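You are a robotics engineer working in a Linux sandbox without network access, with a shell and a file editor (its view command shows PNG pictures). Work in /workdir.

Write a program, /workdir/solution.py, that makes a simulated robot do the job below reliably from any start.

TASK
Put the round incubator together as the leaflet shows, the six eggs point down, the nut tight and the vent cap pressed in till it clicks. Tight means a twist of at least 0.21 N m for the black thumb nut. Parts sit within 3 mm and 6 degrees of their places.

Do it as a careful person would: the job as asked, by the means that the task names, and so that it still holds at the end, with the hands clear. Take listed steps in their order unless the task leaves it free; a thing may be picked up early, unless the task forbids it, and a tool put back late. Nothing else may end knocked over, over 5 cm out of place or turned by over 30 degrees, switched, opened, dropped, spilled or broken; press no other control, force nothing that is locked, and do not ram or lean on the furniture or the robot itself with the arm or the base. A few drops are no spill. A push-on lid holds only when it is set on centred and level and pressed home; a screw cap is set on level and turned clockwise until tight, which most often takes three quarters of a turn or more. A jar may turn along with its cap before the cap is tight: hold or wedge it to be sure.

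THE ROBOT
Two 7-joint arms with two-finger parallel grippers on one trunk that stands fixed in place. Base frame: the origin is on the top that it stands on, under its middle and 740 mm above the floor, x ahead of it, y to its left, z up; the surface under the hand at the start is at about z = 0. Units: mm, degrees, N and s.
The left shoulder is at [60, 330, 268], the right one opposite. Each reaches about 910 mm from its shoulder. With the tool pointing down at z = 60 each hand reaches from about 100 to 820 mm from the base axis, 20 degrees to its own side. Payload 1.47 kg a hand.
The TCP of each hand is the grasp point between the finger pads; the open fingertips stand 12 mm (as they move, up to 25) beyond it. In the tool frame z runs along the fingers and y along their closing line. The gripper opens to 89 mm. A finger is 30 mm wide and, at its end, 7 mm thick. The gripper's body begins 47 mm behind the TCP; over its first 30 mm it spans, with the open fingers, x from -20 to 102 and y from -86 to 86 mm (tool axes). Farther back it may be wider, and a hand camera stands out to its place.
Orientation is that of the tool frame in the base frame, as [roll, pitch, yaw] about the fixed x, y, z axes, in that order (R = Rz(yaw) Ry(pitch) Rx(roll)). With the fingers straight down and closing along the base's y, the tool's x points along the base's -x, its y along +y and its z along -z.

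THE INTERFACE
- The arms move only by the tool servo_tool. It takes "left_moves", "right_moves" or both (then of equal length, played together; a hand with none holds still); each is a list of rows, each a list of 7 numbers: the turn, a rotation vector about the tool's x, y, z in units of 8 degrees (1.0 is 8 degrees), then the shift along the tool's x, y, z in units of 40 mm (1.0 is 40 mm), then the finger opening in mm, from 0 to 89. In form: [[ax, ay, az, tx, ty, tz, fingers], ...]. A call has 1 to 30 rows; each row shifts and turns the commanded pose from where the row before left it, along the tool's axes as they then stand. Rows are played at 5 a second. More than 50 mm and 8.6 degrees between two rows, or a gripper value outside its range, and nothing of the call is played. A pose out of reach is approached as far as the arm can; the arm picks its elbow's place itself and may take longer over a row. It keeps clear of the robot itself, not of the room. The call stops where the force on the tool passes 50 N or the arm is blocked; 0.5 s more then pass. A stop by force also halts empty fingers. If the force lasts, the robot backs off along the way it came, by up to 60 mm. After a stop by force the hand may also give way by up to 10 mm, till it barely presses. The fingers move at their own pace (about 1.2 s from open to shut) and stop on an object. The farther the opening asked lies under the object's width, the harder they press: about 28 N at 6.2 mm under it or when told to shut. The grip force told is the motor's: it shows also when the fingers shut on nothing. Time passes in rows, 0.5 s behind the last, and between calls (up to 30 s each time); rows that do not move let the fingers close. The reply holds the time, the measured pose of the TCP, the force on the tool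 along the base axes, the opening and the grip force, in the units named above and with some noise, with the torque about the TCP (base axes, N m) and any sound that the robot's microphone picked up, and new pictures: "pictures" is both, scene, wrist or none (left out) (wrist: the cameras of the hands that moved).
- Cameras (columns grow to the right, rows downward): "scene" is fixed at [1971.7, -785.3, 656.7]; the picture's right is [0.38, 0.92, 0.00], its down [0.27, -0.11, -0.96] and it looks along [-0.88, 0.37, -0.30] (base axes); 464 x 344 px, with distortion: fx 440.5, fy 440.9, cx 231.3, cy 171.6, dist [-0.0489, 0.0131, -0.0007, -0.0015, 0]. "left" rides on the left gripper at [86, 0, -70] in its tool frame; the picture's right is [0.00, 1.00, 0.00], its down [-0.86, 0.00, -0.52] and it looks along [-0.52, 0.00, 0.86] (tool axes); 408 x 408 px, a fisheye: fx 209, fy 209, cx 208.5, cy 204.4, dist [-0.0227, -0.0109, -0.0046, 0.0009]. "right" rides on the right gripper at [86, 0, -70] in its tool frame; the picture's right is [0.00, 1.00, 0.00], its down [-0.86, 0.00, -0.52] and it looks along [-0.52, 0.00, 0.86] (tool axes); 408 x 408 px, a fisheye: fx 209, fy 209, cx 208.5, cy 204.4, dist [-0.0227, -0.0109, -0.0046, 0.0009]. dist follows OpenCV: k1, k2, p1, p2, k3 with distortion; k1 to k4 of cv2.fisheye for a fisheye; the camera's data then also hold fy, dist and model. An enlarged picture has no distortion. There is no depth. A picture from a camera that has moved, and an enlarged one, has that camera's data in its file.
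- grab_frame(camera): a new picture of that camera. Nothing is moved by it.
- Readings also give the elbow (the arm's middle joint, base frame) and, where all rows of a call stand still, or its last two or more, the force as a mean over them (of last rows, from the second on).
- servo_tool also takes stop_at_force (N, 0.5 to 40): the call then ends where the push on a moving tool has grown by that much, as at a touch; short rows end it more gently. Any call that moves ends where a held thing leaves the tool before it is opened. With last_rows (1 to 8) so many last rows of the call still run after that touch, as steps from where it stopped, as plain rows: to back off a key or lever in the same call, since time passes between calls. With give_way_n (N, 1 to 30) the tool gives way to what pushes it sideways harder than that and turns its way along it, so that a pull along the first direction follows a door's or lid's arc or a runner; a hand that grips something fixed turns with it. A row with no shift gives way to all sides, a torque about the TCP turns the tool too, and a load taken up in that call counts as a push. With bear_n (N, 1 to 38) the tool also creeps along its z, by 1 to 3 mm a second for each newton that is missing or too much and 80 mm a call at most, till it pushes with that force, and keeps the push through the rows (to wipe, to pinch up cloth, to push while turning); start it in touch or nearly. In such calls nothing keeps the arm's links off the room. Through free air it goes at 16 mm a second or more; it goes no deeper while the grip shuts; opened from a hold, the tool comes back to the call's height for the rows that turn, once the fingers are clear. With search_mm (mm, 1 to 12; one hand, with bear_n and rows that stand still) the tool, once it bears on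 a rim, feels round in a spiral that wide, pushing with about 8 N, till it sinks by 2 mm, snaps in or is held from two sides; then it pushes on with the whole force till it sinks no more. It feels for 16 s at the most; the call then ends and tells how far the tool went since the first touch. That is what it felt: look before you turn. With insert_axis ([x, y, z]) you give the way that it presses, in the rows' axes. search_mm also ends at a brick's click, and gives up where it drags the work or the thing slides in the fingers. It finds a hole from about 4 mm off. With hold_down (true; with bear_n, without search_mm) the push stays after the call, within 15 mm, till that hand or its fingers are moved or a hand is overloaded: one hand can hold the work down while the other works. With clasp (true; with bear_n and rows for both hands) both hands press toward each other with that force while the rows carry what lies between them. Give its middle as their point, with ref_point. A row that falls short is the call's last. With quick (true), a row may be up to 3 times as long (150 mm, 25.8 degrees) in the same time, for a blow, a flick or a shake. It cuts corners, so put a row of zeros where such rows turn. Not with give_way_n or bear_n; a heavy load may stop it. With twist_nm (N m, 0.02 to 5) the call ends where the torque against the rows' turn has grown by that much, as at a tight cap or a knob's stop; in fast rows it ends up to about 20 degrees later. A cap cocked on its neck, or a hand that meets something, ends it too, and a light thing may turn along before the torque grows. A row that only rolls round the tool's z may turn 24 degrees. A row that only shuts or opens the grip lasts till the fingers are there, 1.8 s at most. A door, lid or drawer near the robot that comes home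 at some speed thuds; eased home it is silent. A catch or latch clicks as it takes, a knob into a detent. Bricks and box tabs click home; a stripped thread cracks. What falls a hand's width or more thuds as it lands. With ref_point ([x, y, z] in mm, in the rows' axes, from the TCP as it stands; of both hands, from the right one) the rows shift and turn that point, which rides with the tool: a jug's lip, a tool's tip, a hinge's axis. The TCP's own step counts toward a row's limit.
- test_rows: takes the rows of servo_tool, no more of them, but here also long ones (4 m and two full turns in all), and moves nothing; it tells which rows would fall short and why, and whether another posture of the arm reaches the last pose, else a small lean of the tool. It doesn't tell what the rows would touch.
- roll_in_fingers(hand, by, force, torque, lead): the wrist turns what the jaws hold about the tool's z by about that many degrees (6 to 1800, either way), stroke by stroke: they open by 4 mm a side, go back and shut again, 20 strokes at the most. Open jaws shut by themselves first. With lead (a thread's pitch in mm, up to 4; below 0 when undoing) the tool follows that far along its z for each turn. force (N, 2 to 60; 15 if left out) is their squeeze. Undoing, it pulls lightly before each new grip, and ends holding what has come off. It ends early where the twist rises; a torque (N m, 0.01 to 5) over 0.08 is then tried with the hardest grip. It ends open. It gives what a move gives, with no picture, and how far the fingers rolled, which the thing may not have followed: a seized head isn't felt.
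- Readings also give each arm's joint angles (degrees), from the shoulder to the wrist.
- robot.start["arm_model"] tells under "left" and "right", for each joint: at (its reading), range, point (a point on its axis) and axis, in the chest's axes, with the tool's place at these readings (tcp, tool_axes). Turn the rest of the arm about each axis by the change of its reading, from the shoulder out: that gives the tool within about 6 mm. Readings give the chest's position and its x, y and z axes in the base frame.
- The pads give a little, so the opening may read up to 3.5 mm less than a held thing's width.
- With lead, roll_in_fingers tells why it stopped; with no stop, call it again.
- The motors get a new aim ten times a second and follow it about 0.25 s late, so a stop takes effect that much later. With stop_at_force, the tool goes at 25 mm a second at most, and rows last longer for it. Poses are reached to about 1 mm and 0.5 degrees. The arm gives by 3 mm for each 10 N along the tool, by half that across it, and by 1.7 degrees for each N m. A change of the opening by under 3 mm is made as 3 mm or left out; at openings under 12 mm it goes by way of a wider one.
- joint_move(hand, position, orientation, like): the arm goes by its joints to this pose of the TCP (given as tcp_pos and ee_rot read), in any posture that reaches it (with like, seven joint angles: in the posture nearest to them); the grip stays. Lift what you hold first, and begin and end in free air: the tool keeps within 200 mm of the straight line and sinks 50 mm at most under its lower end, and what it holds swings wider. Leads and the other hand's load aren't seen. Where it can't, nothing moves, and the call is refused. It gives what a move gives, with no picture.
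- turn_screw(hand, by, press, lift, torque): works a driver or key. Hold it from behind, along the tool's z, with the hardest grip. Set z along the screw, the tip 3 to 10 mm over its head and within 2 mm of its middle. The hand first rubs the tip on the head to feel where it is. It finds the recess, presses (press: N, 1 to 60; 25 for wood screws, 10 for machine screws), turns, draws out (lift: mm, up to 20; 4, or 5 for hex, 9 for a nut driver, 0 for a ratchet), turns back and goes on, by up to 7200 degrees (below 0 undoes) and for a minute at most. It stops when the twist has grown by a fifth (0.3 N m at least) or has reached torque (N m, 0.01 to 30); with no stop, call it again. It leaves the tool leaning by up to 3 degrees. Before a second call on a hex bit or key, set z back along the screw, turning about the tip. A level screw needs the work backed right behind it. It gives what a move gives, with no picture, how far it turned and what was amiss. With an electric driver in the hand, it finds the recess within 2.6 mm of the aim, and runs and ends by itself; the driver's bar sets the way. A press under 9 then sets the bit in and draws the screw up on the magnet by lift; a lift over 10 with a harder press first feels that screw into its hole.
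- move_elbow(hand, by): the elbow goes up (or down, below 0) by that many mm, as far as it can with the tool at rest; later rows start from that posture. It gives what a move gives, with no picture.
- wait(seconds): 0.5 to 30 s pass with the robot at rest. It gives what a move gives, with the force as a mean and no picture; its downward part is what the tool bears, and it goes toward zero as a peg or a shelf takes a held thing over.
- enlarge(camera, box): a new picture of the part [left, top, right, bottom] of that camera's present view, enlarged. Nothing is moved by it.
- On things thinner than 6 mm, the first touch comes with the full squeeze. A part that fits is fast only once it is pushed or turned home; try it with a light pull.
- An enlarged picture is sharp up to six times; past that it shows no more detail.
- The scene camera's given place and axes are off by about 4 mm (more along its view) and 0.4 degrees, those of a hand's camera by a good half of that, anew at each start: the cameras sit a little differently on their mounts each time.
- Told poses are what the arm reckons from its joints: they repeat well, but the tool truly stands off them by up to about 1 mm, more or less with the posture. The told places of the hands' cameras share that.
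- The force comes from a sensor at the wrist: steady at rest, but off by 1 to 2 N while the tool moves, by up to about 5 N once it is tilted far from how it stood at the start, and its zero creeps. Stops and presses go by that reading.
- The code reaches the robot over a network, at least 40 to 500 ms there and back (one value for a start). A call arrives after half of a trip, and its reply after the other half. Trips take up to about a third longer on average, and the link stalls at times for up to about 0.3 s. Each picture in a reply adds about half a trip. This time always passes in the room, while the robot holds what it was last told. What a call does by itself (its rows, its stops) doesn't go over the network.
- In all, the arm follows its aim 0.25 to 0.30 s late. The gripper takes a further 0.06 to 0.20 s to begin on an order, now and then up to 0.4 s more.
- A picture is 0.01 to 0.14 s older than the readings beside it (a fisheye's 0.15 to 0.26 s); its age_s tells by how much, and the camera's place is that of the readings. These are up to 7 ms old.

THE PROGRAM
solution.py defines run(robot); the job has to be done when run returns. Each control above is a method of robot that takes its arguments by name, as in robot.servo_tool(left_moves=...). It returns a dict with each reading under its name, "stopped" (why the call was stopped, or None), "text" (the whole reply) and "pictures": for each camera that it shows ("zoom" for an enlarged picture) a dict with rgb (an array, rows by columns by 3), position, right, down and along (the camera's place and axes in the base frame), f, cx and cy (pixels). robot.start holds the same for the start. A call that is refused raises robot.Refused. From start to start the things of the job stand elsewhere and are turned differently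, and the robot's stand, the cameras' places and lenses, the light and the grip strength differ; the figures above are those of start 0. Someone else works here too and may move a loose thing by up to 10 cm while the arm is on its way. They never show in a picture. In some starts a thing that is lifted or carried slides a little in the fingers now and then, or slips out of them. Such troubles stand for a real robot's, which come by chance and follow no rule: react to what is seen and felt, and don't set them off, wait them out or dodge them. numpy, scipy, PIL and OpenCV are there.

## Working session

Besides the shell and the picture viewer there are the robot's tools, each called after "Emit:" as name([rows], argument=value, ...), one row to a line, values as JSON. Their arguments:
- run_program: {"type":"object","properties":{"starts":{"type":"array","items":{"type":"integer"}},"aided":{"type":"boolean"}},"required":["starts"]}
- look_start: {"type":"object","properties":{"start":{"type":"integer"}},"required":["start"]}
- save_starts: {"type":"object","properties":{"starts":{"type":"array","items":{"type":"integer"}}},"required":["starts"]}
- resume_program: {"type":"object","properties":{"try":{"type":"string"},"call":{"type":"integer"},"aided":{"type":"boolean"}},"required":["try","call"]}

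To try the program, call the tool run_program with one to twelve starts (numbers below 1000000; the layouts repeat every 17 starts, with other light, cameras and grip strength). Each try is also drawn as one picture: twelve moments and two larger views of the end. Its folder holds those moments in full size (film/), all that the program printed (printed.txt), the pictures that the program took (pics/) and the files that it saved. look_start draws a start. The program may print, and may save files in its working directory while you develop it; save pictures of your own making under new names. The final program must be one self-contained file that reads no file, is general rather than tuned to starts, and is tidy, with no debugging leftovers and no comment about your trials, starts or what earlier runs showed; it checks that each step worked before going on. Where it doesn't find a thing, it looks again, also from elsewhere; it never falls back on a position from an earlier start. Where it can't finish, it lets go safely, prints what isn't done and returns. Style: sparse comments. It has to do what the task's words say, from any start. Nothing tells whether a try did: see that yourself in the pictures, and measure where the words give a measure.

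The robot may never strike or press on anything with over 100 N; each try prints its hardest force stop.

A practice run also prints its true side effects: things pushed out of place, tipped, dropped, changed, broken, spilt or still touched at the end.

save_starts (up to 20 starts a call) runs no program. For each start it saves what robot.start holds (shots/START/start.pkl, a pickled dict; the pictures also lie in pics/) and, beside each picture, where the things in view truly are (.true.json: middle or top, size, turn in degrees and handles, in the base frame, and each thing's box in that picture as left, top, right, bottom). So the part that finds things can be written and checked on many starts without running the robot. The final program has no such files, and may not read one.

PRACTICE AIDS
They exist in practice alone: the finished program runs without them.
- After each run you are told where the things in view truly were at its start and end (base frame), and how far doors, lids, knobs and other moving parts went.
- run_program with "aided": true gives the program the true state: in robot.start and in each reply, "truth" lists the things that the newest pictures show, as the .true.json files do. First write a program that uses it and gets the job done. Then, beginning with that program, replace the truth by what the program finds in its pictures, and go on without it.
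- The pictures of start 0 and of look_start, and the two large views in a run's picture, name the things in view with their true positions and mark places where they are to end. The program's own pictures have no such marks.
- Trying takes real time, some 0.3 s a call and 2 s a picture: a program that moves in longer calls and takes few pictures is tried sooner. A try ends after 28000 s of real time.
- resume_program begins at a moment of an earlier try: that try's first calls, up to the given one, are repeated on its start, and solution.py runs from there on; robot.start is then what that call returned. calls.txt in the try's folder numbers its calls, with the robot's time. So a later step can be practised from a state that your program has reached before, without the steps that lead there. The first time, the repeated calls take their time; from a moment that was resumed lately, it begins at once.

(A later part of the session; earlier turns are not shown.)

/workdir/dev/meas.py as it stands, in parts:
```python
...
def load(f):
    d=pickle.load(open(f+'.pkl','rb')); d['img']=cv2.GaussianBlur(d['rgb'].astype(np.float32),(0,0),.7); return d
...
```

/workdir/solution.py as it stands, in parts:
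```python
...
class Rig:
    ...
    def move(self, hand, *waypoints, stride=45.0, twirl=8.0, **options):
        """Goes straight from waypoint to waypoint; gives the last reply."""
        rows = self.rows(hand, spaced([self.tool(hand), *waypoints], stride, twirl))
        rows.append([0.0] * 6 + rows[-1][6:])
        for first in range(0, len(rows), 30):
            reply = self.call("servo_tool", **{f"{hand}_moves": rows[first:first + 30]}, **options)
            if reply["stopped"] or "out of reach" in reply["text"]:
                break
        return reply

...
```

```bash
cd /workdir; cp solution.py final_candidate_080.py; ls runs/080_start1024 runs/080_start1024/pics | tr '\n' ' ' | cut -c1-3000; cat runs/080_start1024/calls.txt | awk '{printf "%s:%s:%s ", $1,$2,$4}' | sed 's/servo_tool/s/g' | cut -c1-7000
```

```text
runs/080_start1024: calls.txt film film.png pics printed.txt solution.py  runs/080_start1024/pics: 000_left.json 000_left.png 000_right.json 000_right.png 000_scene.json 000_scene.png 009_left.json 009_left.png 012_left.json 012_left.png 016_left.json 016_left.png 019_left.json 019_left.png 023_left.json 023_left.png 027_left.json 027_left.png 032_right.json 032_right.png 035_right.json 035_right.png 039_right.json 039_right.png 042_right.json 042_right.png 046_right.json 046_right.png 050_right.json 050_right.png 055_right.json 055_right.png 056_zoom.json 056_zoom.png 060_right.json 060_right.png 061_zoom.json 061_zoom.png 064_right.json 064_right.png 066_zoom.json 066_zoom.png 074_left.json 074_left.png 075_zoom.json 075_zoom.png 078_left.json 078_left.png 080_zoom.json 080_zoom.png 083_left.json 083_left.png 084_zoom.json 084_zoom.png 091_zoom.json 091_zoom.png 095_zoom.json 095_zoom.png 099_zoom.json 099_zoom.png 100_zoom.json 100_zoom.png 109_zoom.json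 109_zoom.png 115_zoom.json 115_zoom.png 119_zoom.json 119_zoom.png 122_zoom.json 122_zoom.png 123_zoom.json 123_zoom.png 134_zoom.json 134_zoom.png 140_zoom.json 140_zoom.png 145_left.json 145_left.png 150_left.json 150_left.png 151_zoom.json 151_zoom.png 154_left.json 154_left.png 155_zoom.json 155_zoom.png 161_left.json 161_left.png 162_zoom.json 162_zoom.png 166_zoom.json 166_zoom.png 169_zoom.json 169_zoom.png 174_zoom.json 174_zoom.png 175_zoom.json 175_zoom.png 185_zoom.json 185_zoom.png 192_zoom.json 192_zoom.png 195_zoom.json 195_zoom.png 199_zoom.json 199_zoom.png 200_zoom.json 200_zoom.png 209_zoom.json 209_zoom.png 216_zoom.json 216_zoom.png 219_zoom.json 219_zoom.png 223_zoom.json 223_zoom.png 224_zoom.json 224_zoom.png 233_zoom.json 233_zoom.png 236_zoom.json 236_zoom.png 280_left.json 280_left.png 285_zoom.json 285_zoom.png 288_zoom.json 288_zoom.png 291_zoom.json 291_zoom.png 294_zoom.json 294_zoom.png 295_zoom.json 295_zoom.png 304_zoom.json 304_zoom.png 310_zoom.json 310_zoom.png 313_zoom.json 313_zoom.png 317_zoom.json 317_zoom.png 319_zoom.json 319_zoom.png 320_zoom.json 320_zoom.png 329_zoom.json 329_zoom.png 334_zoom.json 334_zoom.png 337_zoom.json 337_zoom.png 341_zoom.json 341_zoom.png 343_zoom.json 343_zoom.png 344_zoom.json 344_zoom.png 353_zoom.json 353_zoom.png 358_zoom.json 358_zoom.png 361_zoom.json 361_zoom.png 367_left.json 367_left.png 368_zoom.json 368_zoom.png 371_left.json 371_left.png 372_zoom.json 372_zoom.png 377_left.json 377_left.png 378_zoom.json 378_zoom.png 381_zoom.json 381_zoom.png 384_zoom.json 384_zoom.png 388_zoom.json 388_zoom.png 390_zoom.json 390_zoom.png 391_zoom.json 391_zoom.png 400_zoom.json 400_zoom.png 405_zoom.json 405_zoom.png 408_zoom.json 408_zoom.png 411_zoom.json 411_zoom.png 414_zoom.json 414_zoom.png 415_zoom.json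 415_zoom.png 424_zoom.json 424_zoom.png 429_zoom.json 429_zoom.png 432_zoom.json 432_zoom.png 444_left.json 444_left.png 445_zoom.json 445_zoom.png 448_left.json 448_left.png 449_zoom.json 449_zoom.png 452_left.json 452
1:1.5:s 2:3.1:s 3:6.9:joint_move 4:10.8:joint_move 5:12.4:joint_move 6:13.4:s 7:13.7:grab_frame 8:15.6:joint_move 9:16.7:s 10:16.9:grab_frame 11:19.3:joint_move 12:21.3:s 13:21.6:grab_frame 14:23.1:joint_move 15:24.1:s 16:24.4:grab_frame 17:26.1:joint_move 18:27.2:s 19:27.5:grab_frame 20:29.8:joint_move 21:30.8:s 22:31.1:grab_frame 23:32.3:joint_move 24:34.0:joint_move 25:35.0:s 26:35.3:grab_frame 27:37.4:joint_move 28:38.4:s 29:38.8:grab_frame 30:41.1:joint_move 31:42.9:s 32:43.2:grab_frame 33:45.0:joint_move 34:46.0:s 35:46.2:grab_frame 36:48.0:joint_move 37:49.0:s 38:49.2:grab_frame 39:51.4:joint_move 40:52.4:s 41:52.7:grab_frame 42:69.0:joint_move 43:69.2:test_rows 44:71.5:s 45:71.8:grab_frame 46:72.2:enlarge 47:72.6:test_rows 48:76.4:s 49:76.7:grab_frame 50:77.1:enlarge 51:77.6:test_rows 52:81.4:s 53:81.7:grab_frame 54:82.2:enlarge 55:86.1:s 56:89.1:joint_move 57:92.2:joint_move 58:92.5:test_rows 59:94.7:s 60:95.0:grab_frame 61:95.4:enlarge 62:95.9:test_rows 63:99.7:s 64:100.0:grab_frame 65:100.4:enlarge 66:100.9:test_rows 67:104.7:s 68:105.0:grab_frame 69:105.4:enlarge 70:123.8:s 71:127.0:joint_move 72:127.3:test_rows 73:129.8:s 74:130.1:enlarge 75:131.5:s 76:134.5:s 77:134.8:enlarge 78:137.2:s 79:140.4:s 80:140.7:enlarge 81:141.1:enlarge 82:142.6:s 83:145.6:s 84:146.8:s 85:148.1:s 86:150.2:s 87:151.6:s 88:153.0:s 89:153.3:enlarge 90:157.1:s 91:159.0:joint_move 92:159.3:test_rows 93:161.9:s 94:162.2:enlarge 95:163.8:s 96:167.0:s 97:167.2:enlarge 98:169.1:s 99:174.7:s 100:175.0:enlarge 101:175.4:enlarge 102:176.9:s 103:179.9:s 104:181.1:s 105:182.3:s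 106:183.5:s 107:185.7:s 108:187.2:s 109:188.6:s 110:188.8:enlarge 111:191.9:s 112:193.9:joint_move 113:194.2:test_rows 114:197.6:s 115:197.9:enlarge 116:200.9:wait 117:202.4:s 118:204.6:s 119:207.0:s 120:207.3:grab_frame 121:210.3:joint_move 122:210.6:test_rows 123:212.9:s 124:213.2:grab_frame 125:213.6:enlarge 126:214.1:test_rows 127:217.9:s 128:218.2:grab_frame 129:218.6:enlarge 130:221.0:s 131:224.2:joint_move 132:224.5:test_rows 133:226.8:s 134:227.1:grab_frame 135:227.6:enlarge 136:234.1:test_rows 137:237.9:s 138:238.1:enlarge 139:239.9:s 140:242.9:s 141:243.2:enlarge 142:245.5:s 143:252.4:s 144:254.8:s 145:255.1:enlarge 146:255.5:enlarge 147:256.9:s 148:259.4:s 149:260.6:s 150:261.8:s 151:263.0:s 152:265.1:s 153:266.5:s 154:267.9:s 155:268.2:enlarge 156:277.2:s 157:279.6:joint_move 158:282.1:joint_move 159:282.4:test_rows 160:285.0:s 161:285.3:enlarge 162:286.8:s 163:290.0:s 164:290.3:enlarge 165:292.8:s 166:298.0:s 167:298.3:enlarge 168:298.8:enlarge 169:300.2:s 170:302.9:s 171:304.1:s 172:305.3:s 173:306.6:s 174:310.1:s 175:311.8:s 176:313.2:s 177:313.5:enlarge 178:317.2:s 179:319.3:joint_move 180:322.4:joint_move 181:322.7:test_rows 182:325.9:s 183:326.2:enlarge 184:327.7:s 185:330.7:s 186:331.0:enlarge 187:333.3:s 188:337.9:s 189:338.2:enlarge 190:338.6:enlarge 191:340.3:s 192:342.1:s 193:343.3:s 194:344.5:s 195:345.7:s 196:347.8:s 197:349.2:s 198:350.7:s 199:351.0:enlarge 200:351.5:test_rows 201:352.7:s 202:353.0:enlarge 203:356.0:s 204:385.6:roll_in_fingers 205:387.8:s 206:408.6:roll_in_fingers 207:410.8:s 208:440.1:roll_in_fingers 209:442.3:s 210:472.5:roll_in_fingers 211:474.7:s 212:504.3:roll_in_fingers 213:506.5:s 214:535.1:roll_in_fingers 215:537.3:s 216:538.7:s 217:540.3:s 218:541.8:s 219:543.2:s 220:544.6:s 221:546.0:s 222:547.4:s 223:548.9:s 224:550.3:s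 225:551.7:s 226:553.1:s 227:554.6:s 228:556.2:s 229:557.6:s 230:559.0:s 231:560.4:s 232:562.2:s 233:563.7:s 234:564.9:s 235:567.7:wait 236:569.7:s 237:571.5:s 238:571.8:grab_frame 239:575.9:joint_move 240:578.5:joint_move 241:578.8:test_rows 242:582.0:s 243:582.2:enlarge 244:583.7:s 245:586.7:s 246:587.0:enlarge 247:589.3:s 248:590.9:s 249:591.2:enlarge 250:594.0:s 251:594.2:enlarge 252:594.7:enlarge 253:596.3:s 254:598.3:s 255:599.5:s 256:600.7:s 257:601.9:s 258:604.3:s 259:605.8:s 260:607.2:s 261:607.5:enlarge 262:610.7:s 263:612.8:joint_move 264:614.3:joint_move 265:614.6:test_rows 266:617.0:s 267:617.3:enlarge 268:618.7:s 269:621.9:s 270:622.2:enlarge 271:624.7:s 272:626.6:s 273:626.8:enlarge 274:629.8:s 275:630.1:enlarge 276:630.6:enlarge 277:632.3:s 278:634.3:s 279:635.5:s 280:636.7:s 281:638.0:s 282:640.3:s 283:641.7:s 284:643.1:s 285:643.4:enlarge 286:646.7:s 287:648.3:joint_move 288:648.6:test_rows 289:651.0:s 290:651.3:enlarge 291:652.7:s 292:655.9:s 293:656.2:enlarge 294:658.5:s 295:661.7:s 296:662.0:enlarge 297:665.2:s 298:665.5:enlarge 299:665.9:enlarge 300:667.5:s 301:669.5:s 302:670.7:s 303:672.0:s 304:673.2:s 305:675.5:s 306:676.8:s 307:678.2:s 308:678.5:enlarge 309:682.9:s 310:685.1:joint_move 311:685.4:test_rows 312:687.8:s 313:688.0:enlarge 314:690.5:test_rows 315:693.5:s 316:693.8:enlarge 317:696.5:s 318:699.4:joint_move 319:699.7:test_rows 320:702.0:s 321:702.2:grab_frame 322:702.7:enlarge 323:703.2:test_rows 324:707.0:s 325:707.3:grab_frame 326:707.7:enlarge 327:710.1:s 328:713.5:joint_move 329:713.8:test_rows 330:716.0:s 331:716.3:grab_frame 332:716.7:enlarge 333:719.3:test_rows 334:723.4:s 335:723.6:enlarge 336:725.3:s 337:728.5:s 338:728.8:enlarge 339:731.1:s 340:737.1:s 341:737.4:enlarge 342:740.2:s 343:740.5:enlarge 344:740.9:enlarge 345:742.5:s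 346:744.6:s 347:745.8:s 348:747.0:s 349:748.2:s 350:750.6:s 351:752.0:s 352:753.5:s 353:753.8:enlarge 354:757.8:s 355:760.4:joint_move 356:760.6:test_rows 357:763.0:s 358:763.3:enlarge 359:764.8:s 360:768.0:s 361:768.3:enlarge 362:770.7:s 363:774.7:s 364:775.0:enlarge 365:777.9:s 366:778.2:enlarge 367:778.7:enlarge 368:780.2:s 369:782.3:s 370:783.5:s 371:784.7:s 372:786.0:s 373:788.1:s 374:789.7:s 375:791.1:s 376:791.4:enlarge 377:795.6:s 378:798.1:joint_move 379:798.4:test_rows 380:800.8:s 381:801.1:enlarge 382:802.5:s 383:805.7:s 384:806.0:enlarge 385:808.3:s 386:809.9:s 387:811.3:s 388:814.1:wait 389:815.5:s 390:817.9:s 391:819.8:s 392:821.5:joint_move 393:821.8:test_rows 394:823.8:s 395:824.1:grab_frame 396:824.5:enlarge 397:824.9:test_rows 398:828.8:s 399:829.0:grab_frame 400:829.5:enlarge 401:829.9:test_rows 402:833.7:s 403:834.0:grab_frame 404:834.4:enlarge 405:842.0:s 406:845.1:joint_move 407:847.4:joint_move 408:847.7:test_rows 409:850.0:s 410:850.2:enlarge 411:851.6:s 412:854.6:s 413:854.9:enlarge 414:857.3:s 415:861.9:s 416:862.1:enlarge 417:862.6:enlarge 418:864.2:s 419:867.6:s 420:868.8:s 421:870.0:s 422:871.2:s 423:873.4:s 424:874.6:s 425:876.0:s 426:876.3:enlarge 427:879.2:s 428:882.1:joint_move 429:884.7:joint_move 430:885.0:test_rows 431:887.4:s 432:887.7:enlarge 433:889.2:s 434:892.2:s 435:892.5:enlarge 436:894.8:s 437:898.6:s 438:898.9:enlarge 439:899.4:enlarge 440:900.8:s 441:902.6:s 442:903.8:s 443:905.0:s 444:906.2:s 445:908.4:s 446:909.8:s 447:911.2:s 448:911.5:enlarge 449:912.0:test_rows 450:913.2:s 451:913.5:enlarge 452:914.9:s 453:916.1:s 454:917.3:s 455:919.4:s 456:920.8:s 457:922.2:s 458:923.7:s 459:925.1:s 460:926.5:s 461:928.3:s 462:930.2:joint_move 
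```

View /workdir/runs/080_start1024/film.png

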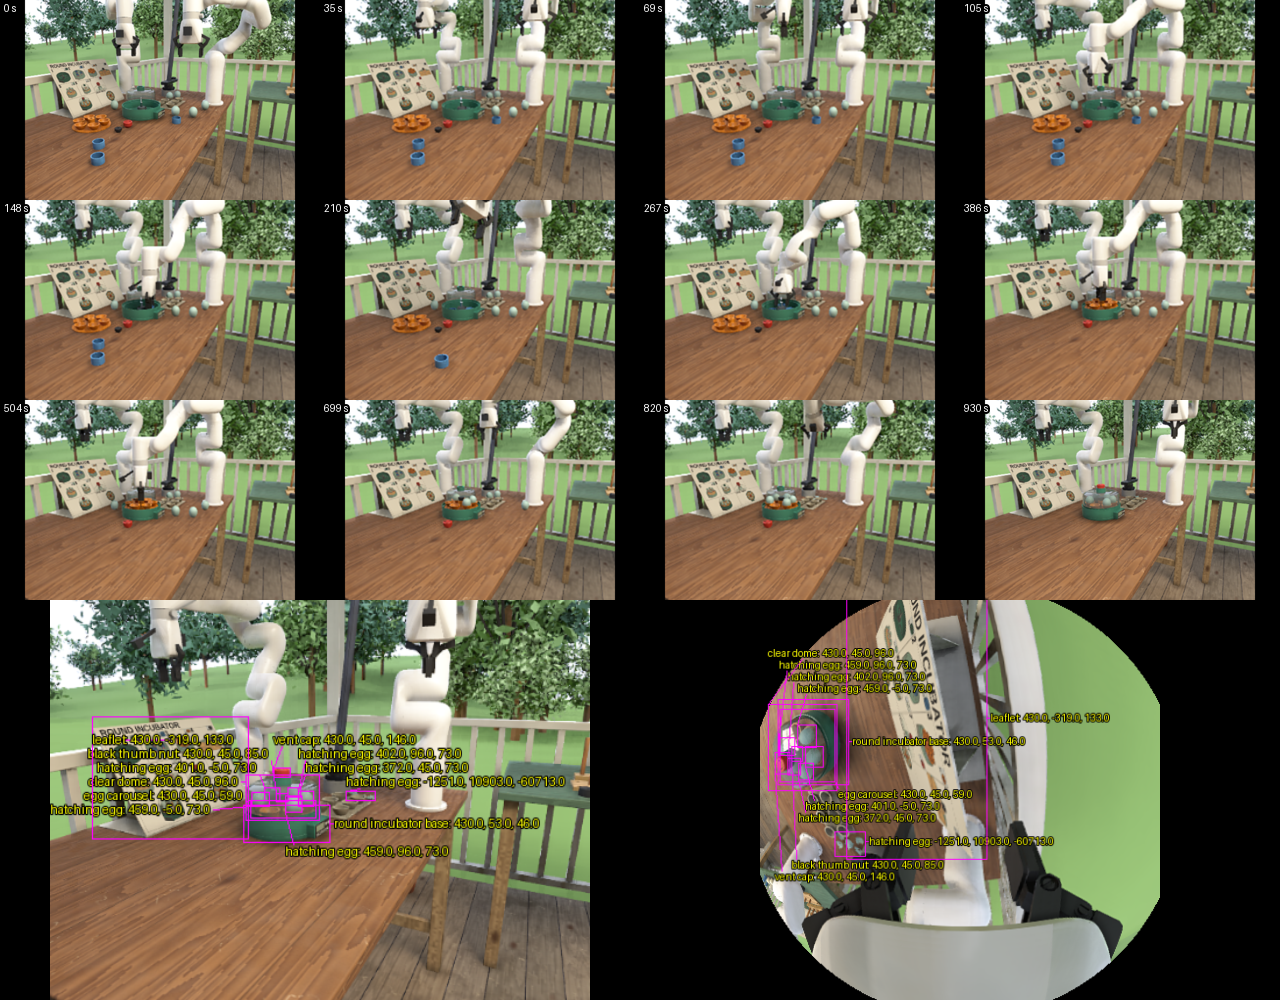

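```bash
cd /workdir; sed -n 84,170p src/70_planning.py; cat dev/x.py; cat dev/cfg.py; cat dev/e28.py; cat dev/dbg.py | head -120
```

```text
    postures = arm.follow(joints, path)
    if not postures or min(posture[3] for posture in postures) < min(42, joints[3] - 3, postures[-1][3]):
        return None
    return postures[-1] if obstacles.arm_room(arm, postures) > 6 else None


def way_up(arm, obstacles, joints, start, opening):
    """A straight way from start to a pose high over the table: that pose and the posture there, or None."""
    inward = np.r_[arm.shoulder[:2] - start[:2, 3], 0] / norm(arm.shoulder[:2] - start[:2, 3])
    aside, balls = np.cross(inward, (0, 0, 1)), gripper_balls(opening)
    least = min(8, obstacles.tool_room(balls, start) - 1)
    for pull, swerve in sorted(product((0, 70, 140, 220, -80), (0, -90, 90, -180, 180)), key=norm):
        top = shift(*(pull * inward + swerve * aside + (0, 0, HIGH - start[2, 3]))) @ start
        path = spaced([start, top], 30)
        if strain(arm, top[None])[0] < 35 and obstacles.tool_room(balls, path).min() > least:
            posture = passable(arm, obstacles, joints, path)
            if posture is not None:
                return top, posture
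    return None


def poses_between(arm, start, end):
    """The tool at table height at start, at end and at places around them, turned more like the nearer one."""
    ends = np.array([start[:3, 3], end[:3, 3]]) * (1, 1, 0)
    places = plane(ends.min(0) - 225, ends.max(0) + 225, CELL, 0).reshape(-1, 3)
    places = places[norm(places[:, None] - ends).sum(1) < norm(ends[1] - ends[0]) + 400]
    distances = norm(places[:, None] - ends) + 0.01
    places, shares = np.vstack([ends, places]), np.r_[0, 1, distances[:, 0] / distances.sum(1)]
    rolls = [wrapped(heading_of(tool) - bearing(tool[:3, 3] - arm.shoulder)) for tool in (start, end)]
    leans = Slerp((0, 1), Rotation.from_matrix([(turn(z=-heading_of(tool)) @ tool)[:3, :3] for tool in (start, end)]))
    headings = bearing((places - arm.shoulder).T) + np.interp(shares, (0, 1), rolls)
    tools = np.tile(np.eye(4), (len(places), 1, 1))
    tools[:, :3, :3] = (Rotation.from_rotvec(np.outer(headings, (0, 0, 1)), degrees=True) * leans(shares)).as_matrix()
    tools[:, :3, 3] = places
    return tools


def clear_heights(obstacles, balls, tools, margin):
    """How far each tool pose has to be lifted to be clear of the table, and how much more for the things on it."""
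    spheres = placed(balls, tools)
    least = margin + 0.1 - (spheres[..., 2] - spheres[..., 3]).min(1)
    more = 256.0 * (obstacles.tool_room(balls, upward(tools, least)) < margin)
    blocked = np.flatnonzero(more)
    for step in (128, 64, 32, 16, 8, 4, 2) if len(blocked) else ():
        more[blocked] -= step * (obstacles.tool_room(balls, upward(tools, least + more - step)[blocked]) > margin)
    return least - 0.35 * margin, more


def cheapest_route(places, tolls):
    """The indices of neighbouring places that lead from the first to the second, or None."""
    a, b = KDTree(places[:, :2]).query_pairs(1.5 * CELL, output_type="ndarray").T
    steps = places[a] - places[b]
    costs = (norm(steps[:, :2]) + 0.1) * (tolls[a] + tolls[b]) + np.abs(steps[:, 2])
    _, onward = dijkstra(coo_matrix((costs, (a, b)), (len(places),) * 2), False, 1, return_predecessors=True)
    route = [0]
    while route[-1] >= 0 and route[-1] != 1:
        route.append(onward[route[-1]])
    return route if route[-1] == 1 else None


def way_across(arm, obstacles, joints, start, end, hand_balls, load_balls, hover):
    """A path that carries something to a pose over end, around things rather than over them; or None."""
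    balls, tools = np.vstack([hand_balls, load_balls]), poses_between(arm, start, end)
    least, more = clear_heights(obstacles, balls, tools, 13)
    heights = least + more
    heights[1] = max(heights[1], end[2, 3] + hover)
    awkward = np.where(more < 256, 1 + strain(arm, upward(tools, heights)) / 30, np.inf)
    for caution in (0.07, 0.003):
        route = cheapest_route(upward(tools, heights)[:, :3, 3], awkward + caution * more)
        if not route:
            break
        path = list(upward(tools[route], maximum_filter1d(heights[route], 3)))
        lifts = spaced([start, path[0]], 15) + spaced([end, path[-1]], 15)
        if (obstacles.tool_room(balls, spaced(path, 15)).min() > 4 and obstacles.tool_room(hand_balls, lifts).min() > 1
                and passable(arm, obstacles, joints, spaced([start, *path[:-1:2], path[-1], end], 45, 15)) is not None):
            return path
    return None


def skimming(obstacles, balls, waypoints):
    """A path over the waypoints that is no higher than it has to be between the first and the last."""
    tools = np.array([waypoints[0], *spaced([upward(tool, waypoints[0][2, 3] - tool[2, 3]) for tool in waypoints], 10)])
    heights = np.maximum(np.add(*clear_heights(obstacles, balls, tools, 10)), 0)
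    heights[-1] = max(heights[-1], waypoints[-1][2, 3] - waypoints[0][2, 3])
    along = np.r_[0, np.cumsum(norm(np.diff(tools[:, :2, 3], axis=0)))]
    return upward(tools, (heights - 1.3 * np.abs(along - along[:, None])).max(1))


import pickle as _pk, re
np.set_printoptions(precision=1, suppress=True, linewidth=220, legacy='1.25')
def resumed(robot, run):
    st=_pk.load(open(f'/workdir/runs/{run}/start.pkl','rb'))
    robot.start={**st,**robot.start,'pictures':st['pictures']}
    rig=Rig(robot); rig.lenses={h:Lens(st['pictures'][h],rig.eyes[h],pose(Rotation.from_euler('xyz',st[h+'_ee_rot'],degrees=True).as_matrix(),st[h+'_tcp_pos'])) for h in HANDS}
    return rig
import glob as _glob
def _tool(st,h): return pose(Rotation.from_euler('xyz',st[h+'_ee_rot'],degrees=True).as_matrix(),st[h+'_tcp_pos'])
def resumed_job(robot, run, n):
    d=f'/workdir/runs/{run}'; st=_pk.load(open(d+'/start.pkl','rb'))
    robot.start={**st,**robot.start,'pictures':st['pictures']}
    job=Job(robot); rig=job.rig; log=open(d+'/log.txt').read()
    rig.lenses={h:Lens(st['pictures'][h],rig.eyes[h],_tool(st,h)) for h in HANDS}
    for h,m in re.findall(r'calibrate (\w+) \[[^\]]*\] \[([^\]]*)\]',log): rig.eyes[h].mount=np.array(m.split(),float)
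    P=[]
    for f in sorted(_glob.glob(d+'/p[0-9]*.pkl'))[:12]:
        v=_pk.load(open(f,'rb')); s=v['state']; h=v['hand']; p=Picture(v,rig.eyes[h],_tool(s,h)); p.hide_solids(MAST)
        for g,arm in rig.arms.items():
            p.hide_gripper(_tool(s,g),s[g+'_gripper_width']); p.hide_balls(arm.link_balls(np.array(s[g+'_joint angles']))[7*(g==h):]); p.hide_solids(arm.column)
        p.learn_cast(); P.append(p)
    b=job.bench; b.table=Table(P)
    c=_pk.load(open([f for f in sorted(_glob.glob(d+'/c[0-9]*.pkl')) if int(f[-8:-4])<=n][-1],'rb'))
    b.things=[Thing(*x) for x in c['things']]
    b.stand=Thing('stand',c['stand']) if c.get('stand') is not None else find_stand(P,b.table)
    for h in HANDS: rig.opening[h]=min(89,rig.width(h))
    return job

RUN='074_start1019'; N0=149

def _run(robot):
    job=resumed_job(robot,RUN,N0); b=job.bench; rig=job.rig
    p=[t for t in b.named('pot') if t.seat is None][0]; p.pose=shift(199.9,239.6,0); job.parked={'right'}
    _wrap(Job,'height_over',lambda s,r,g:_log('     h',round(r,1),(s.load[1].pose-g)[:2,3],s.rig.read(s.load[0],'wrist_force')))
    print(job.persist(3,job.mount,'pot'))
    job.make_room()


# ---- practice-only logging
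import pickle as _pk, time as _time, traceback as _tb
np.set_printoptions(precision=2, suppress=True, linewidth=220, legacy='1.25')
_LOG = open('log.txt', 'w'); _S = dict(n=0, truth={}, t=0, pic=0)
def _log(*a): print(f"{_S['t']:6.1f} #{_S['n']}", *a, file=_LOG, flush=True)
def _ps(m): return f"{m[:3,3].round(1)} tilt {tilt_of(m):.1f} yaw {bearing(m[:,0]):.1f}"
def _wrap(cls, name, after):
    old = getattr(cls, name)
    def new(self, *a, **k):
        try: r = old(self, *a, **k)
        except Trouble as e:
            if not hasattr(e, 'logged'): _log('!!', name, e)
            e.logged = 1; raise
        after(self, r, *a, **k); return r
    setattr(cls, name, new)
def _call(self, r, control, **k):
    _S['n'] += 1; _S['t'] = r.get('t', _S['t'])
    if r.get('stopped') or r.get('heard'): _log('   ', control, {x: y for x, y in k.items() if 'moves' not in x}, 'stopped:', str(r.get('stopped')).split('; the commanded')[0].replace('the force on the tool changed by as much as was asked', 'touch'), 'heard:', r.get('heard'))
    if 'fall short' in r.get('text', ''): _log('    test', r['text'][:200])
    for cam, p in (r.get('pictures') or {}).items():
        _S['pic'] += 1
        d = dict(p, hand=k.get('camera'), name=f"{_S['n']:04d}", state={x: y for x, y in self.readings.items() if x not in ('pictures', 'text', 'arm_model')})
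        _pk.dump(d, open(f"p{_S['n']:04d}.pkl", 'wb'))
    for t in r.get('truth') or ():
        seen = _S['truth'].setdefault(t['name'], [])
        key = (np.array(t['centre']), t['tilt'])
        if not any(norm(key[0] - c) < 2.5 and abs(key[1] - a) < 2 for c, a in seen):
            if _S['pic'] > 12: _log('      truth', t['name'], t['centre'], 'tilt', t['tilt'], 'yaw', t['yaw'])
            seen.append(key)
_wrap(Rig, 'call', _call)
_fit = fit
def fit(thing, pictures, *a, **k):
    m = _fit(thing, pictures, *a, **k); _S['met'] = m; _S.setdefault('mets', []).append(m); return m
_examine = Bench.examine
def _ex(s, thing, pictures):
    before = thing.pose; m = _examine(s, thing, pictures)
    if len(pictures) < 7: _log('  examine', len(pictures), thing.name, round(m, 2), _ps(thing.pose), 'moved', (thing.pose - before)[:3, 3])
    return m
Bench.examine = _ex
_any = match_any_way
def match_any_way(thing, pictures):
    before = thing.middle; m = _any(thing, pictures); _log('  any_way', thing.name, round(m, 2), 'from', before, 'middle', thing.middle, _ps(thing.pose)); return m
_wrap(Bench, 'book', lambda s, r, t: _log('  book', t.name, t.seat is not None))
_wrap(Bench, 'find_base', lambda s, r, *a: _log('  find_base', r, _ps(s.base.pose)))
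_wrap(Bench, 'glimpse', lambda s, r, t, *a: _log('  glimpse', t.name, r, _ps(t.pose)))
def _fob(s, t, pictures, centre, reach):
    _pk.dump(dict(name=t.name, pose=t.pose, centre=centre, reach=reach, views=len(pictures), things=[(x.name, x.pose, x.seat) for x in s.things]), open(f"b{_S['n']:04d}.pkl", 'wb'))
    r = _fob0(s, t, pictures, centre, reach); _log('  find_near', t.name, reach, r, _ps(t.pose), 'propped' * bool(t.propped)); return r
_fob0 = Bench.find_near; Bench.find_near = _fob
_wrap(Bench, 'take_stock', lambda s, r, *a: _log('stock', [(t.name, t.pose[:2, 3].round().tolist(), round(tilt_of(t.pose))) for t in s.things], s.stand and _ps(s.stand.pose)))
_wrap(Bench, 'plan', lambda s, p, *a: _log('!! no plan', [(t.name, t.middle) for t in a[0]]) if not p else _log('PLAN', p.thing.name, p.hand, _ps(p.thing.pose), 'lean', round(float(lean_of(p.thing.pose @ p.grasp))), 'heading', round(heading_of(p.thing.pose @ p.grasp)), '->', _ps(p.goal), 'final' if p.final else 'relay'))
_wrap(Job, 'calibrate', lambda s, r, h: _log('calibrate', h, np.array(_S['mets'][-3:]), s.rig.eyes[h].mount, _ps(s.bench.base.pose)))
_wrap(Job, 'take', lambda s, r, p: _log('  take', r, s.rig.width(p.hand), s.rig.read(p.hand, 'grip_force')))
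_me = Job.measure
def _measure(s, hand, thing, *a, **k):
    _S['mets'] = []
    try: r = _me(s, hand, thing, *a, **k)
    except Trouble: _log('  measure FAILED', thing.name, np.array(_S['mets'])); raise
    _log('  measure', thing.name, np.array(_S['mets']), _ps(r), 'moved', (r - thing.pose)[:3, 3]); return r
Job.measure = _measure
_hold = Job.check_hold
def _check_hold(s):
    hand, thing = s.load; before = s.held; _S['mets'] = []
    try: _hold(s)
    finally: _log('  hold', np.array(_S['mets']), np.r_[apply(s.held, thing.kind.middle) - apply(before, thing.kind.middle), rotation_vector(s.held @ inverse(before))], 'width', s.rig.width(hand))
Job.check_hold = _check_hold
_wrap(Job, 'lower', lambda s, r, g, *a: _log('  lower', (s.rig.tool(s.load[0]) @ s.held - g)[:3, 3], s.rig.read(s.load[0], 'wrist_force')))
#_wrap(Job, 'feel_in', lambda s, r, g, *a: _log('  feel_in', (s.rig.tool(s.load[0]) @ s.held - g)[:3, 3], s.rig.read(s.load[0], 'wrist_force')))
_wrap(Job, 'tighten', lambda s, r, *a: _log('  tighten', r))
_wrap(Job, 'press_home', lambda s, r, *a: _log('  pressed'))
_wrap(Job, 'find_again', lambda s, r, h, t: _log('  find_again', t.name, _ps(t.pose)))
_psm = plan_stand_move
def plan_stand_move(b, g):
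    p = _psm(b, g); _log('STAND', len(g), _ps(b.stand.pose), p and (p.hand, p.grasp[:3, 3], round(float(lean_of(b.stand.pose @ p.grasp))), _ps(p.goal))); return p
_wrap(Job, 'move_stand', lambda *a: 0)
_wrap(Job, 'mount', lambda *a: 0)
_wrap(Job, 'recover', lambda *a: 0)
_wrap(Bench, 'plan_onward', lambda s, p, *a: _log('  ONWARD', _ps(p.goal), 'final' if p.final else 'relay'))
_cu = Job.close_up
def _close_up(s, hand, thing, *a):
    p = _cu(s, hand, thing, *a)
    _pk.dump(dict(name=thing.name, pose=thing.pose, why='/'.join(f.name for f in _tb.extract_stack()[-6:-1] if f.name[0] != '_' and f.name != 'new'), things=[(t.name, t.pose, t.seat) for t in s.bench.things], mount=s.rig.eyes[hand].mount, stand=s.bench.stand and s.bench.stand.pose), open(f"c{_S['n']:04d}.pkl", 'wb'))
    return p
Job.close_up = _close_up
_run = run
def run(robot):
    _pk.dump(dict(robot.start), open('start.pkl', 'wb'))
    t0 = _time.time()
    try: _run(robot)
    except Exception: _log(_tb.format_exc()); print(_tb.format_exc()[-300:])
    _log('END real', round(_time.time() - t0))
_wrap(Bench, 'refine', lambda s, r, *a: _log('refined', [(t.name, t.pose[:2, 3].round().tolist(), round(tilt_of(t.pose))) for t in s.things], s.stand and _ps(s.stand.pose)))

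_wrap(Job, 'twist_firmly', lambda s, r, *a: (_log('  twist', r), print('twist', round(r, 2))))
_pp = plan_push
def plan_push(b, t):
    p = _pp(b, t); _log('PUSH', t.name, t.middle, p and (p.hand, apply(p.goal, t.kind.middle))); return p
_wrap(Job, 'push', lambda *a: 0)
_wrap(Job, 'draw_back', lambda s, r: _log('  draw_back', r))
_mp = match_propped
def match_propped(t, P):
    m = _mp(t, P); _log('  propped', len(P), t.name, round(m, 2), _ps(t.pose)); return m
_ph = plan_holding_out
def plan_holding_out(b, t):
    p = _ph(b, t); _log('HOLD OUT', t.middle, p and (p.hand, p.grasp[:3, 3], heading_of(t.pose @ p.grasp))); return p
_wrap(Job, 'take_over', lambda s, r, h, t: _log('  take_over', h, s.rig.width(h), [s.rig.read(x, 'wrist_force') for x in HANDS], s.held[:3, 3]))
_wrap(Job, 'turn_over', lambda *a: _log('  turned over'))
_wrap(Rig, 'grip', lambda s, r, h, o: o == 0 and _log('  shut', h, r))
```

```bash
cd /workdir; cat dev/sh.py; ls runs/080_start1024/pics | grep png | tail -32 | tr '\n' ' '; sed -n 1,100p src/20_shapes.py
```

```text
import sys,glob,pickle,cv2,numpy as np
fs=sorted(glob.glob(sys.argv[1]+'/p[0-9]*.pkl')); a,b=int(sys.argv[2]),int(sys.argv[3]); size=int(sys.argv[4]) if len(sys.argv)>4 else 520; cols=int(sys.argv[5]) if len(sys.argv)>5 else 3
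ims=[]
for f in fs:
    n=int(f[-8:-4])
    if a<=n<=b:
        im=cv2.resize(pickle.load(open(f,'rb'))['rgb'],(size,size),interpolation=cv2.INTER_AREA); cv2.putText(im,str(n),(5,25),0,0.8,(0,255,0),2); ims.append(im)
while len(ims)%cols: ims.append(0*ims[0])
cv2.imwrite('/tmp/s.png',np.vstack([np.hstack(ims[i:i+cols]) for i in range(0,len(ims),cols)])[...,::-1]); print(len(ims))
378_zoom.png 381_zoom.png 384_zoom.png 388_zoom.png 390_zoom.png 391_zoom.png 400_zoom.png 405_zoom.png 408_zoom.png 411_zoom.png 414_zoom.png 415_zoom.png 424_zoom.png 429_zoom.png 432_zoom.png 444_left.png 445_zoom.png 448_left.png 449_zoom.png 452_left.png 453_zoom.png 459_zoom.png 462_zoom.png 465_zoom.png 466_zoom.png 476_zoom.png 482_zoom.png 485_zoom.png 488_zoom.png 489_zoom.png 499_zoom.png 502_zoom.png 

# ---------------------------------------------------------------- the parts

@dataclass
class Kind:
    colour: str
    outline: list                   # (radius, height) of the coloured body of revolution
    rims: list                      # (radius, height, x, y) of sharp circles, seen from below only at height 0
    solids: list                    # (x, y, inner radius, outer radius, bottom, top, rounding)
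    width: float = 0                # where it is gripped
    opening: float = 0
    squeeze: float = 6
    tips: tuple = (0, 0)            # height of the fingertips on it in an upright and in a leaning grasp
    lead: float = 8                 # how far over its seat it meets its guide
    sag: float = 14                 # room that is left under it in case it slides in the fingers
    turns: int = 0                  # how many of its turns look alike; 0 for all
    lies: tuple = ()                # the tilts at which it can lie on its side

    @property
    def middle(self):
        heights = [z for _, z in self.outline] or [0]
        return np.array([0, 0, (min(heights) + max(heights)) / 2])

    @property
    def radius(self):
        return max((r for r, _ in self.outline), default=0)

    @property
    def extent(self):
        return max(solid[3] for solid in self.solids)

    @property
    def release(self):
        return (self.width + self.opening) / 2

    def resting(self, turned, x=0.0, y=0.0):
        """The pose in which it rests on the table, turned as given and with its middle over a place."""
        tilt = np.radians(tilt_of(turned) if self.lies else 0)
        height = max(r * np.sin(tilt) + (self.middle[2] - z) * np.cos(tilt) for r, z in self.outline + [(0, 0)])
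        return pose(turned[:3, :3], (x, y, height)) @ shift(*-self.middle)


RINGS = [polar(52, a)[:2] for a in (0, 120, 240)]
CUPS = [polar(58, a)[:2] for a in range(0, 360, 60)]
WELLS = list(product((-66, 0, 66), (-33, 33)))
EGG = [(20.94 * np.sin(t) * (1 + 0.13 * np.cos(t)), max(0, 26.3 + 28.7 * np.cos(t)))
       for t in np.linspace(0.05, 2.83, 19)]

KINDS = {
    "base": Kind("teal", [(100.3, 0), (100.3, 56)],
                 [(95.85, 54.4, 0, 0), (18.8, 41.2, 0, 0)] + [(26.15, 21.5, *c) for c in RINGS],
                 [(0, 0, 0, 100, 0, 14, 0), (0, 0, 89, 100, 0, 48, 0), (0, 0, 95, 100, 0, 56, 0),
                  (0, 0, 0, 19, 0, 42, 0), (0, 0, 0, 7, 0, 70, 0), (0, 0, 0, 3, 70, 92, 0)]
                 + [(*c, 22, 26, 0, 21.5, 0) for c in RINGS] + [(102, y, 0, 16, 0, 46, 0) for y in (-24, 0, 24)],
                 turns=3),
    "pot": Kind("blue", [(19.4, 0), (21.08, 1.2), (21.08, 25)], [(21.08, 25, 0, 0), (18, 25, 0, 0)],
                [(0, 0, 0, 21, 0, 25, 0)], width=42, opening=60, tips=(11, 4), lies=(90,)),
    "carousel": Kind("orange", [(85.1, 0), (85.1, 4)],
                     [(15.2, 34, 0, 0)] + [(r, 26, *c) for c in CUPS for r in (21.1, 25.8)],
                     [(0, 0, 0, 85, 0, 4, 0), (0, 0, 0, 15, 0, 34, 0)]
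                     + [(*c, 20, 25.7, 20, 26, 0) for c in CUPS] + [(*c, 0, 20, 0, 20, 0) for c in CUPS],
                     width=30, opening=37.5, squeeze=7, tips=(18, 18), lead=28, turns=6),
    "nut": Kind("black", [(10.4, 0), (15.3, 7.8), (15.3, 16.5), (13.6, 18)],
                [(3.3, 18, 0, 0), (3.3, 0, 0, 0), (10.4, 0, 0, 0)],
                [(0, 0, 0, 10.4, 0, 7, 0), (0, 0, 0, 15.6, 7, 18, 0)],
                width=30.4, opening=48, tips=(5, 3), lead=10, lies=(90, 47)),
    "egg": Kind("egg", EGG, [], [(0, 0, 0, 21, 9, 55, 21), (0, 0, 0, 14, 0, 28, 14)],
                width=41.5, opening=60, tips=(24, 17.2), lead=12, sag=6, lies=(84, 99)),
    "dome": Kind("teal", [(24.1, 75), (24.1, 95)], [(24.1, 95, 0, 0), (17.05, 95, 0, 0), (15.55, 93.5, 0, 0)],
                 [(0, 0, 0, 94.5, 0, 48, 0), (0, 0, 0, 94.5, 5, 75, 35), (0, 0, 15.4, 24, 72, 95, 0)],
                 width=48, opening=66, squeeze=8, tips=(77.5, 77)),
    "overturned dome": Kind("teal", [(24.2, 21), (24.2, 22)], [(15.5, 22, 0, 0)],
                            [(0, 0, 0, 24, 0, 22, 0), (0, 0, 0, 94.5, 20, 56, 18), (0, 0, 90, 94.5, 47, 95, 0)],
                            opening=30),
    "cap": Kind("red", [(13.8, 0), (15, 1.5), (20.05, 10), (20.05, 24), (18, 26)], [(20.05, 24, 0, 0)],
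                [(0, 0, 0, 15, 0, 10, 0), (0, 0, 0, 20, 10, 26, 0)], width=40, opening=58, tips=(12.5, 6), lies=(90,)),
    "holder": Kind("pale", [], [(r, 26, *c) for c in WELLS for r in (21.1, 25.8)],
                   [(*c, 19, 26, 0, 26, 0) for c in WELLS]),
}
SEATS = {
    "pot": [shift(*c, 13.5) for c in RINGS],
    "carousel": [shift(z=42) @ turn(z=30)],
    "nut": [shift(z=82)],
    "egg": [shift(*polar(58, angle, 46)) for angle in range(30, 360, 60)],
    "dome": [shift(z=48)],
    "cap": [shift(z=135)],
}
GUIDES = {"pot": "base", "carousel": "base", "nut": "carousel", "egg": "carousel", "dome": "carousel", "cap": "dome"}
COUNTS = {"base": 1, "carousel": 1, "dome": 1, "pot": 3, "cap": 1, "egg": 6, "nut": 1}

# The leaflet's stand, seen from the side as (y, z): the front edge, the board's top and the foot's rear edge.
STAND = np.array([(-96.5, 1.5), (53, 265), (96.5, 1.5)])
STAND_HALF_WIDTH = 210
STAND_OPENING = 56


@dataclass(eq=False)
class Thing:
    name: str
```

```bash
cd /workdir; ls -d runs/*_start{174,225,310,1007} 2>/dev/null; cat dev/a19.py | head -30; sed -n 1,135p src/80_bench.py; for n in 482 485 488 489 499 502; do python -c "
import json;d=json.load(open('runs/080_start1024/pics/${n}_zoom.json'));print($n,{k:d[k] for k in d if k in('position','along','down')})"; done
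```

```text
runs/049_start174
runs/054_start174
runs/063_start310
runs/065_start225
runs/070_start1007
from a6 import *
import time
def bench_at(R,n):
    c=ctx(R,max(int(f[-8:-4]) for f in glob.glob(R.d+'/c[0-9]*.pkl') if int(f[-8:-4])<=n))
    b=Bench(None); b.things=c['things']; b.table=Table([R.pic(k) for k in R.nums[:12]]); b.stand=c['stand'] is not None and Thing('stand',c['stand']) or None
    return b
if __name__=='__main__':
  items=[]
  for d,name,n,cen,reach in (('062_start195','nut',236,(203,105),60),('062_start195','nut',279,(203,105),60),('062_start195','nut',300,(203,85),60),('062_start197','dome',451,(495,49),230),('062_start197','dome',474,(495,49),230),('062_start197','dome',533,(495,49),230)):
    R=Run(d); b=bench_at(R,n); ns=[k for k in R.nums if k<=n][-6:]; P=[R.pic(k) for k in ns]
    t=b.named(name)[0]; t0=time.time(); r=b.find_near(t,P,cen,reach)
    print(d,n,ns,r,t.middle,t.pose[:3,3],round(tilt_of(t.pose),1),t.propped,[(x['centre'],x['tilt']) for x in R.truth(n,name)],round(time.time()-t0,1))


# ---------------------------------------------------------------- what is known of the table

def outlook(arm, inward, radius, lean):
    """A pose high over the table, at a bearing towards the other arm and a distance from the shoulder."""
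    heading = -inward * np.sign(arm.shoulder[1])
    return shift(*(polar(radius, heading, HIGH) + arm.shoulder * (1, 1, 0))) @ pointing_down(heading, lean)


PARKED = (-10, 310, 0)
BERTH = 55          # how far the robot keeps its arms from each other
DOUBTFUL = 3.5      # a part that seems to lean more than this in one view is looked at from other sides
ASKEW = 4.5         # a part that still leans more than this may be out of tolerance
AIMS = ("mount", "stand up", "tip over", "set down")


class Bench:
    """The things on the table, and the plans for moving them."""

    def __init__(self, rig):
        self.rig = rig
        self.things, self.stand, self.table = [], None, None
        self.counts = dict(COUNTS)  # of the things that are whole
        self.mistakes = []          # things as they were thought to lie where they were then not found

    def named(self, name):
        return [thing for thing in self.things if thing.name == name]

    def mounted(self, *names):
        return [thing for name in names for thing in self.named(name) if thing.seat is not None]

    @property
    def base(self):
        return self.named("base")[0]

    def obstacles(self, hand, without=None):
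        """What a hand has to avoid while the other one is parked."""
        other = self.rig.arms[HANDS[hand == "left"]]
        parked = outlook(other, *PARKED)
        body = np.vstack([other.link_balls(other.posture(parked)), placed(gripper_balls(89), parked)[-5:]])
        fixed = np.vstack([MAST, other.column + (0, 0, 0, 25, 0, 0, 0), balls_as_solids(body + (0, 0, 0, BERTH))])
        things = [thing for thing in self.things if thing is not without]
        return Obstacles(things, self.stand and self.stand.pose, fixed, self.rig.arms[hand].column)

    def blockers(self, thing, without=None):
        """The opaque solids around a thing."""
        solids = np.vstack([MAST[:8]] + [solids_of(other)[-1 if other.name == "dome" else 0:]
                                         for other in self.things if other not in (thing, without)])
        return solids[norm(solids[:, :2] - thing.pose[:2, 3]) < solids[:, 3] + thing.kind.radius + 80]

    def free_seats(self, thing):
        others = [shift(*other.middle) for other in self.named(thing.name) if other is not thing]
        return [seat for seat in SEATS[thing.name] if all(gap(self.base.pose @ seat, other) > 35 for other in others)]

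    def free_places(self, thing):
        """Places on the bare table from where a hand can take the thing to the base, each with a cost."""
        radius = thing.kind.extent
        places = self.table.grid[::4, ::4][self.table.inside[::4, ::4] > max(radius + 35, 90)]
        handy = np.zeros(len(places), bool)
        for arm in self.rig.arms.values():
            if norm((self.base.pose[:3, 3] - arm.shoulder)[:2]) < 600:
                handy |= np.abs(norm((places - arm.shoulder)[:, :2]) - 450) < 190
        places = places[handy & (places[:, 0] > 180)]
        obstacles = self.obstacles("left", thing)
        room = obstacles.room(np.c_[places + (0, 0, 20), np.full(len(places), radius)], table=False)
        costs = (norm(places - thing.pose[:3, 3]) + norm(places - self.base.pose[:3, 3]) / 2) / 25
        costs += 700 / np.clip(room, 1, 70) - (thing.stance != "upright") * np.minimum(room, 130) / 8
        chosen = []
        for i in np.argsort(costs):
            if room[i] > 14 and len(chosen) < 14 and all(norm(places[i] - place) > 50 for _, place in chosen):
                chosen.append((costs[i], places[i]))
        return chosen

    def goals(self, thing, aim):
        """The poses in which a thing is mounted, stood up, tipped over or set down turned, and their costs."""
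        if aim == "mount":
            angles = range(0, 360, 360 // (thing.kind.turns or 24))
            goals = [(self.base.pose @ seat @ turn(z=angle), gap(self.base.pose @ seat, thing.pose) / 60)
                     for seat in self.free_seats(thing) for angle in angles]
        else:
            lying = [turn(y=90) @ turn(z=spin) for spin in range(0, 360, 15)]
            ways = {"stand up": [np.eye(4)],
                    "tip over": lying * (thing.stance == "upside down"),
                    "set down": [thing.pose] * (thing.stance != "upright")}[aim]
            lift = (aim == "tip over") * max(0, 21 - thing.kind.radius)     # the fingers reach below a small part
            stances = [(shift(z=lift) @ turn(z=angle) @ thing.kind.resting(way),
                        (aim == "set down") * abs(wrapped(angle - 90)) / 20)
                       for way in ways for angle in range(0, 360, 15)]
            goals = [(shift(*place) @ stance, cost + extra) for cost, place in self.free_places(thing)
                     for stance, extra in stances]
        return [np.array(column) for column in zip(*goals)]

    def plan(self, things, aims=AIMS):
        """A plan that mounts one of the things, or else sets it down so that it is easier to take; or None."""
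        stages = ("mount", 25), ("stand up", 61), ("mount", 61), ("tip over", 145), ("set down", 180)
        for (aim, lean), thing in product(stages, sorted(things, key=lambda thing: gap(thing.pose, self.base.pose))):
            goals = aim in aims and self.goals(thing, aim)
            plan = goals and plan_move(self, thing, *goals, lean, aim == "mount")
            if plan:
                return plan
        return None

    def plan_clearing(self, strays):
        """A plan that takes a mounted part out again because it hems in a fallen one; or None."""
        for stray in strays:
            for thing in self.mounted(stray.name):
                goals = gap(shift(*stray.middle), thing.pose) < 52 and self.goals(thing, "stand up")
                if plan := goals and plan_move(self, thing, *goals, 25, False):
                    return plan
        return None

    def plan_onward(self, hand, thing, aims):
        """A plan for what the hand already holds."""
        arm, obstacles, tool = self.rig.arms[hand], self.obstacles(hand, thing), self.rig.tool(hand)
        for aim in aims:
            goals = self.goals(thing, aim)
            handy = goals and handy_goals(arm, obstacles, thing, tool, *goals)
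            way = handy and way_to(arm, obstacles, thing, tool, self.rig.joints(hand), handy)
            if way:
                return Plan(thing, hand, inverse(thing.pose) @ tool, (), *way, aim == "mount")
        raise Trouble(f"no way onward with the {thing.name} was found")

    def stand_places(self, home=None):
        """Clear places for the leaflet's stand, the best first: close to home, or else well aside."""
        start, aside = self.stand.pose, home is None
        faces = stand_points(30)[0]
        foot = apply(start, faces[faces[:, 2] < 3])
        hollows = foot[foot[:, 2] > 22] * (1, 1, 0)       # a part may be hidden here
        solids = np.vstack([solids_of(thing) for thing in self.things] + [MAST[:1]]
                           + [arm.column for arm in self.rig.arms.values()])

        def room(stand):
            return stand_distances(stand, solids[:, :3] * (1, 1, 0)) - solids[:, 3]

482 {'position': [671.5, 36.4, 180.4], 'down': [-0.7379, 0.4309, 0.5194], 'along': [-0.4515, 0.2569, -0.8545]}
485 {'position': [670.2, 36.3, 106.3], 'down': [-0.7396, 0.428, 0.5194], 'along': [-0.4485, 0.2619, -0.8546]}
488 {'position': [503.7, 2.6, 271.5], 'down': [-0.7302, 0.4426, 0.5204], 'along': [-0.4473, 0.2662, -0.8539]}
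489 {'position': [503.7, 2.6, 271.5], 'down': [-0.7301, 0.4427, 0.5204], 'along': [-0.4472, 0.2663, -0.8539]}
499 {'position': [500.4, 1.3, 316.0], 'down': [-0.7342, 0.4395, 0.5176], 'along': [-0.4418, 0.2697, -0.8557]}
502 {'position': [496.7, -8.3, 299.6], 'down': [-0.6749, 0.522, 0.5216], 'along': [-0.4127, 0.3188, -0.8532]}
```

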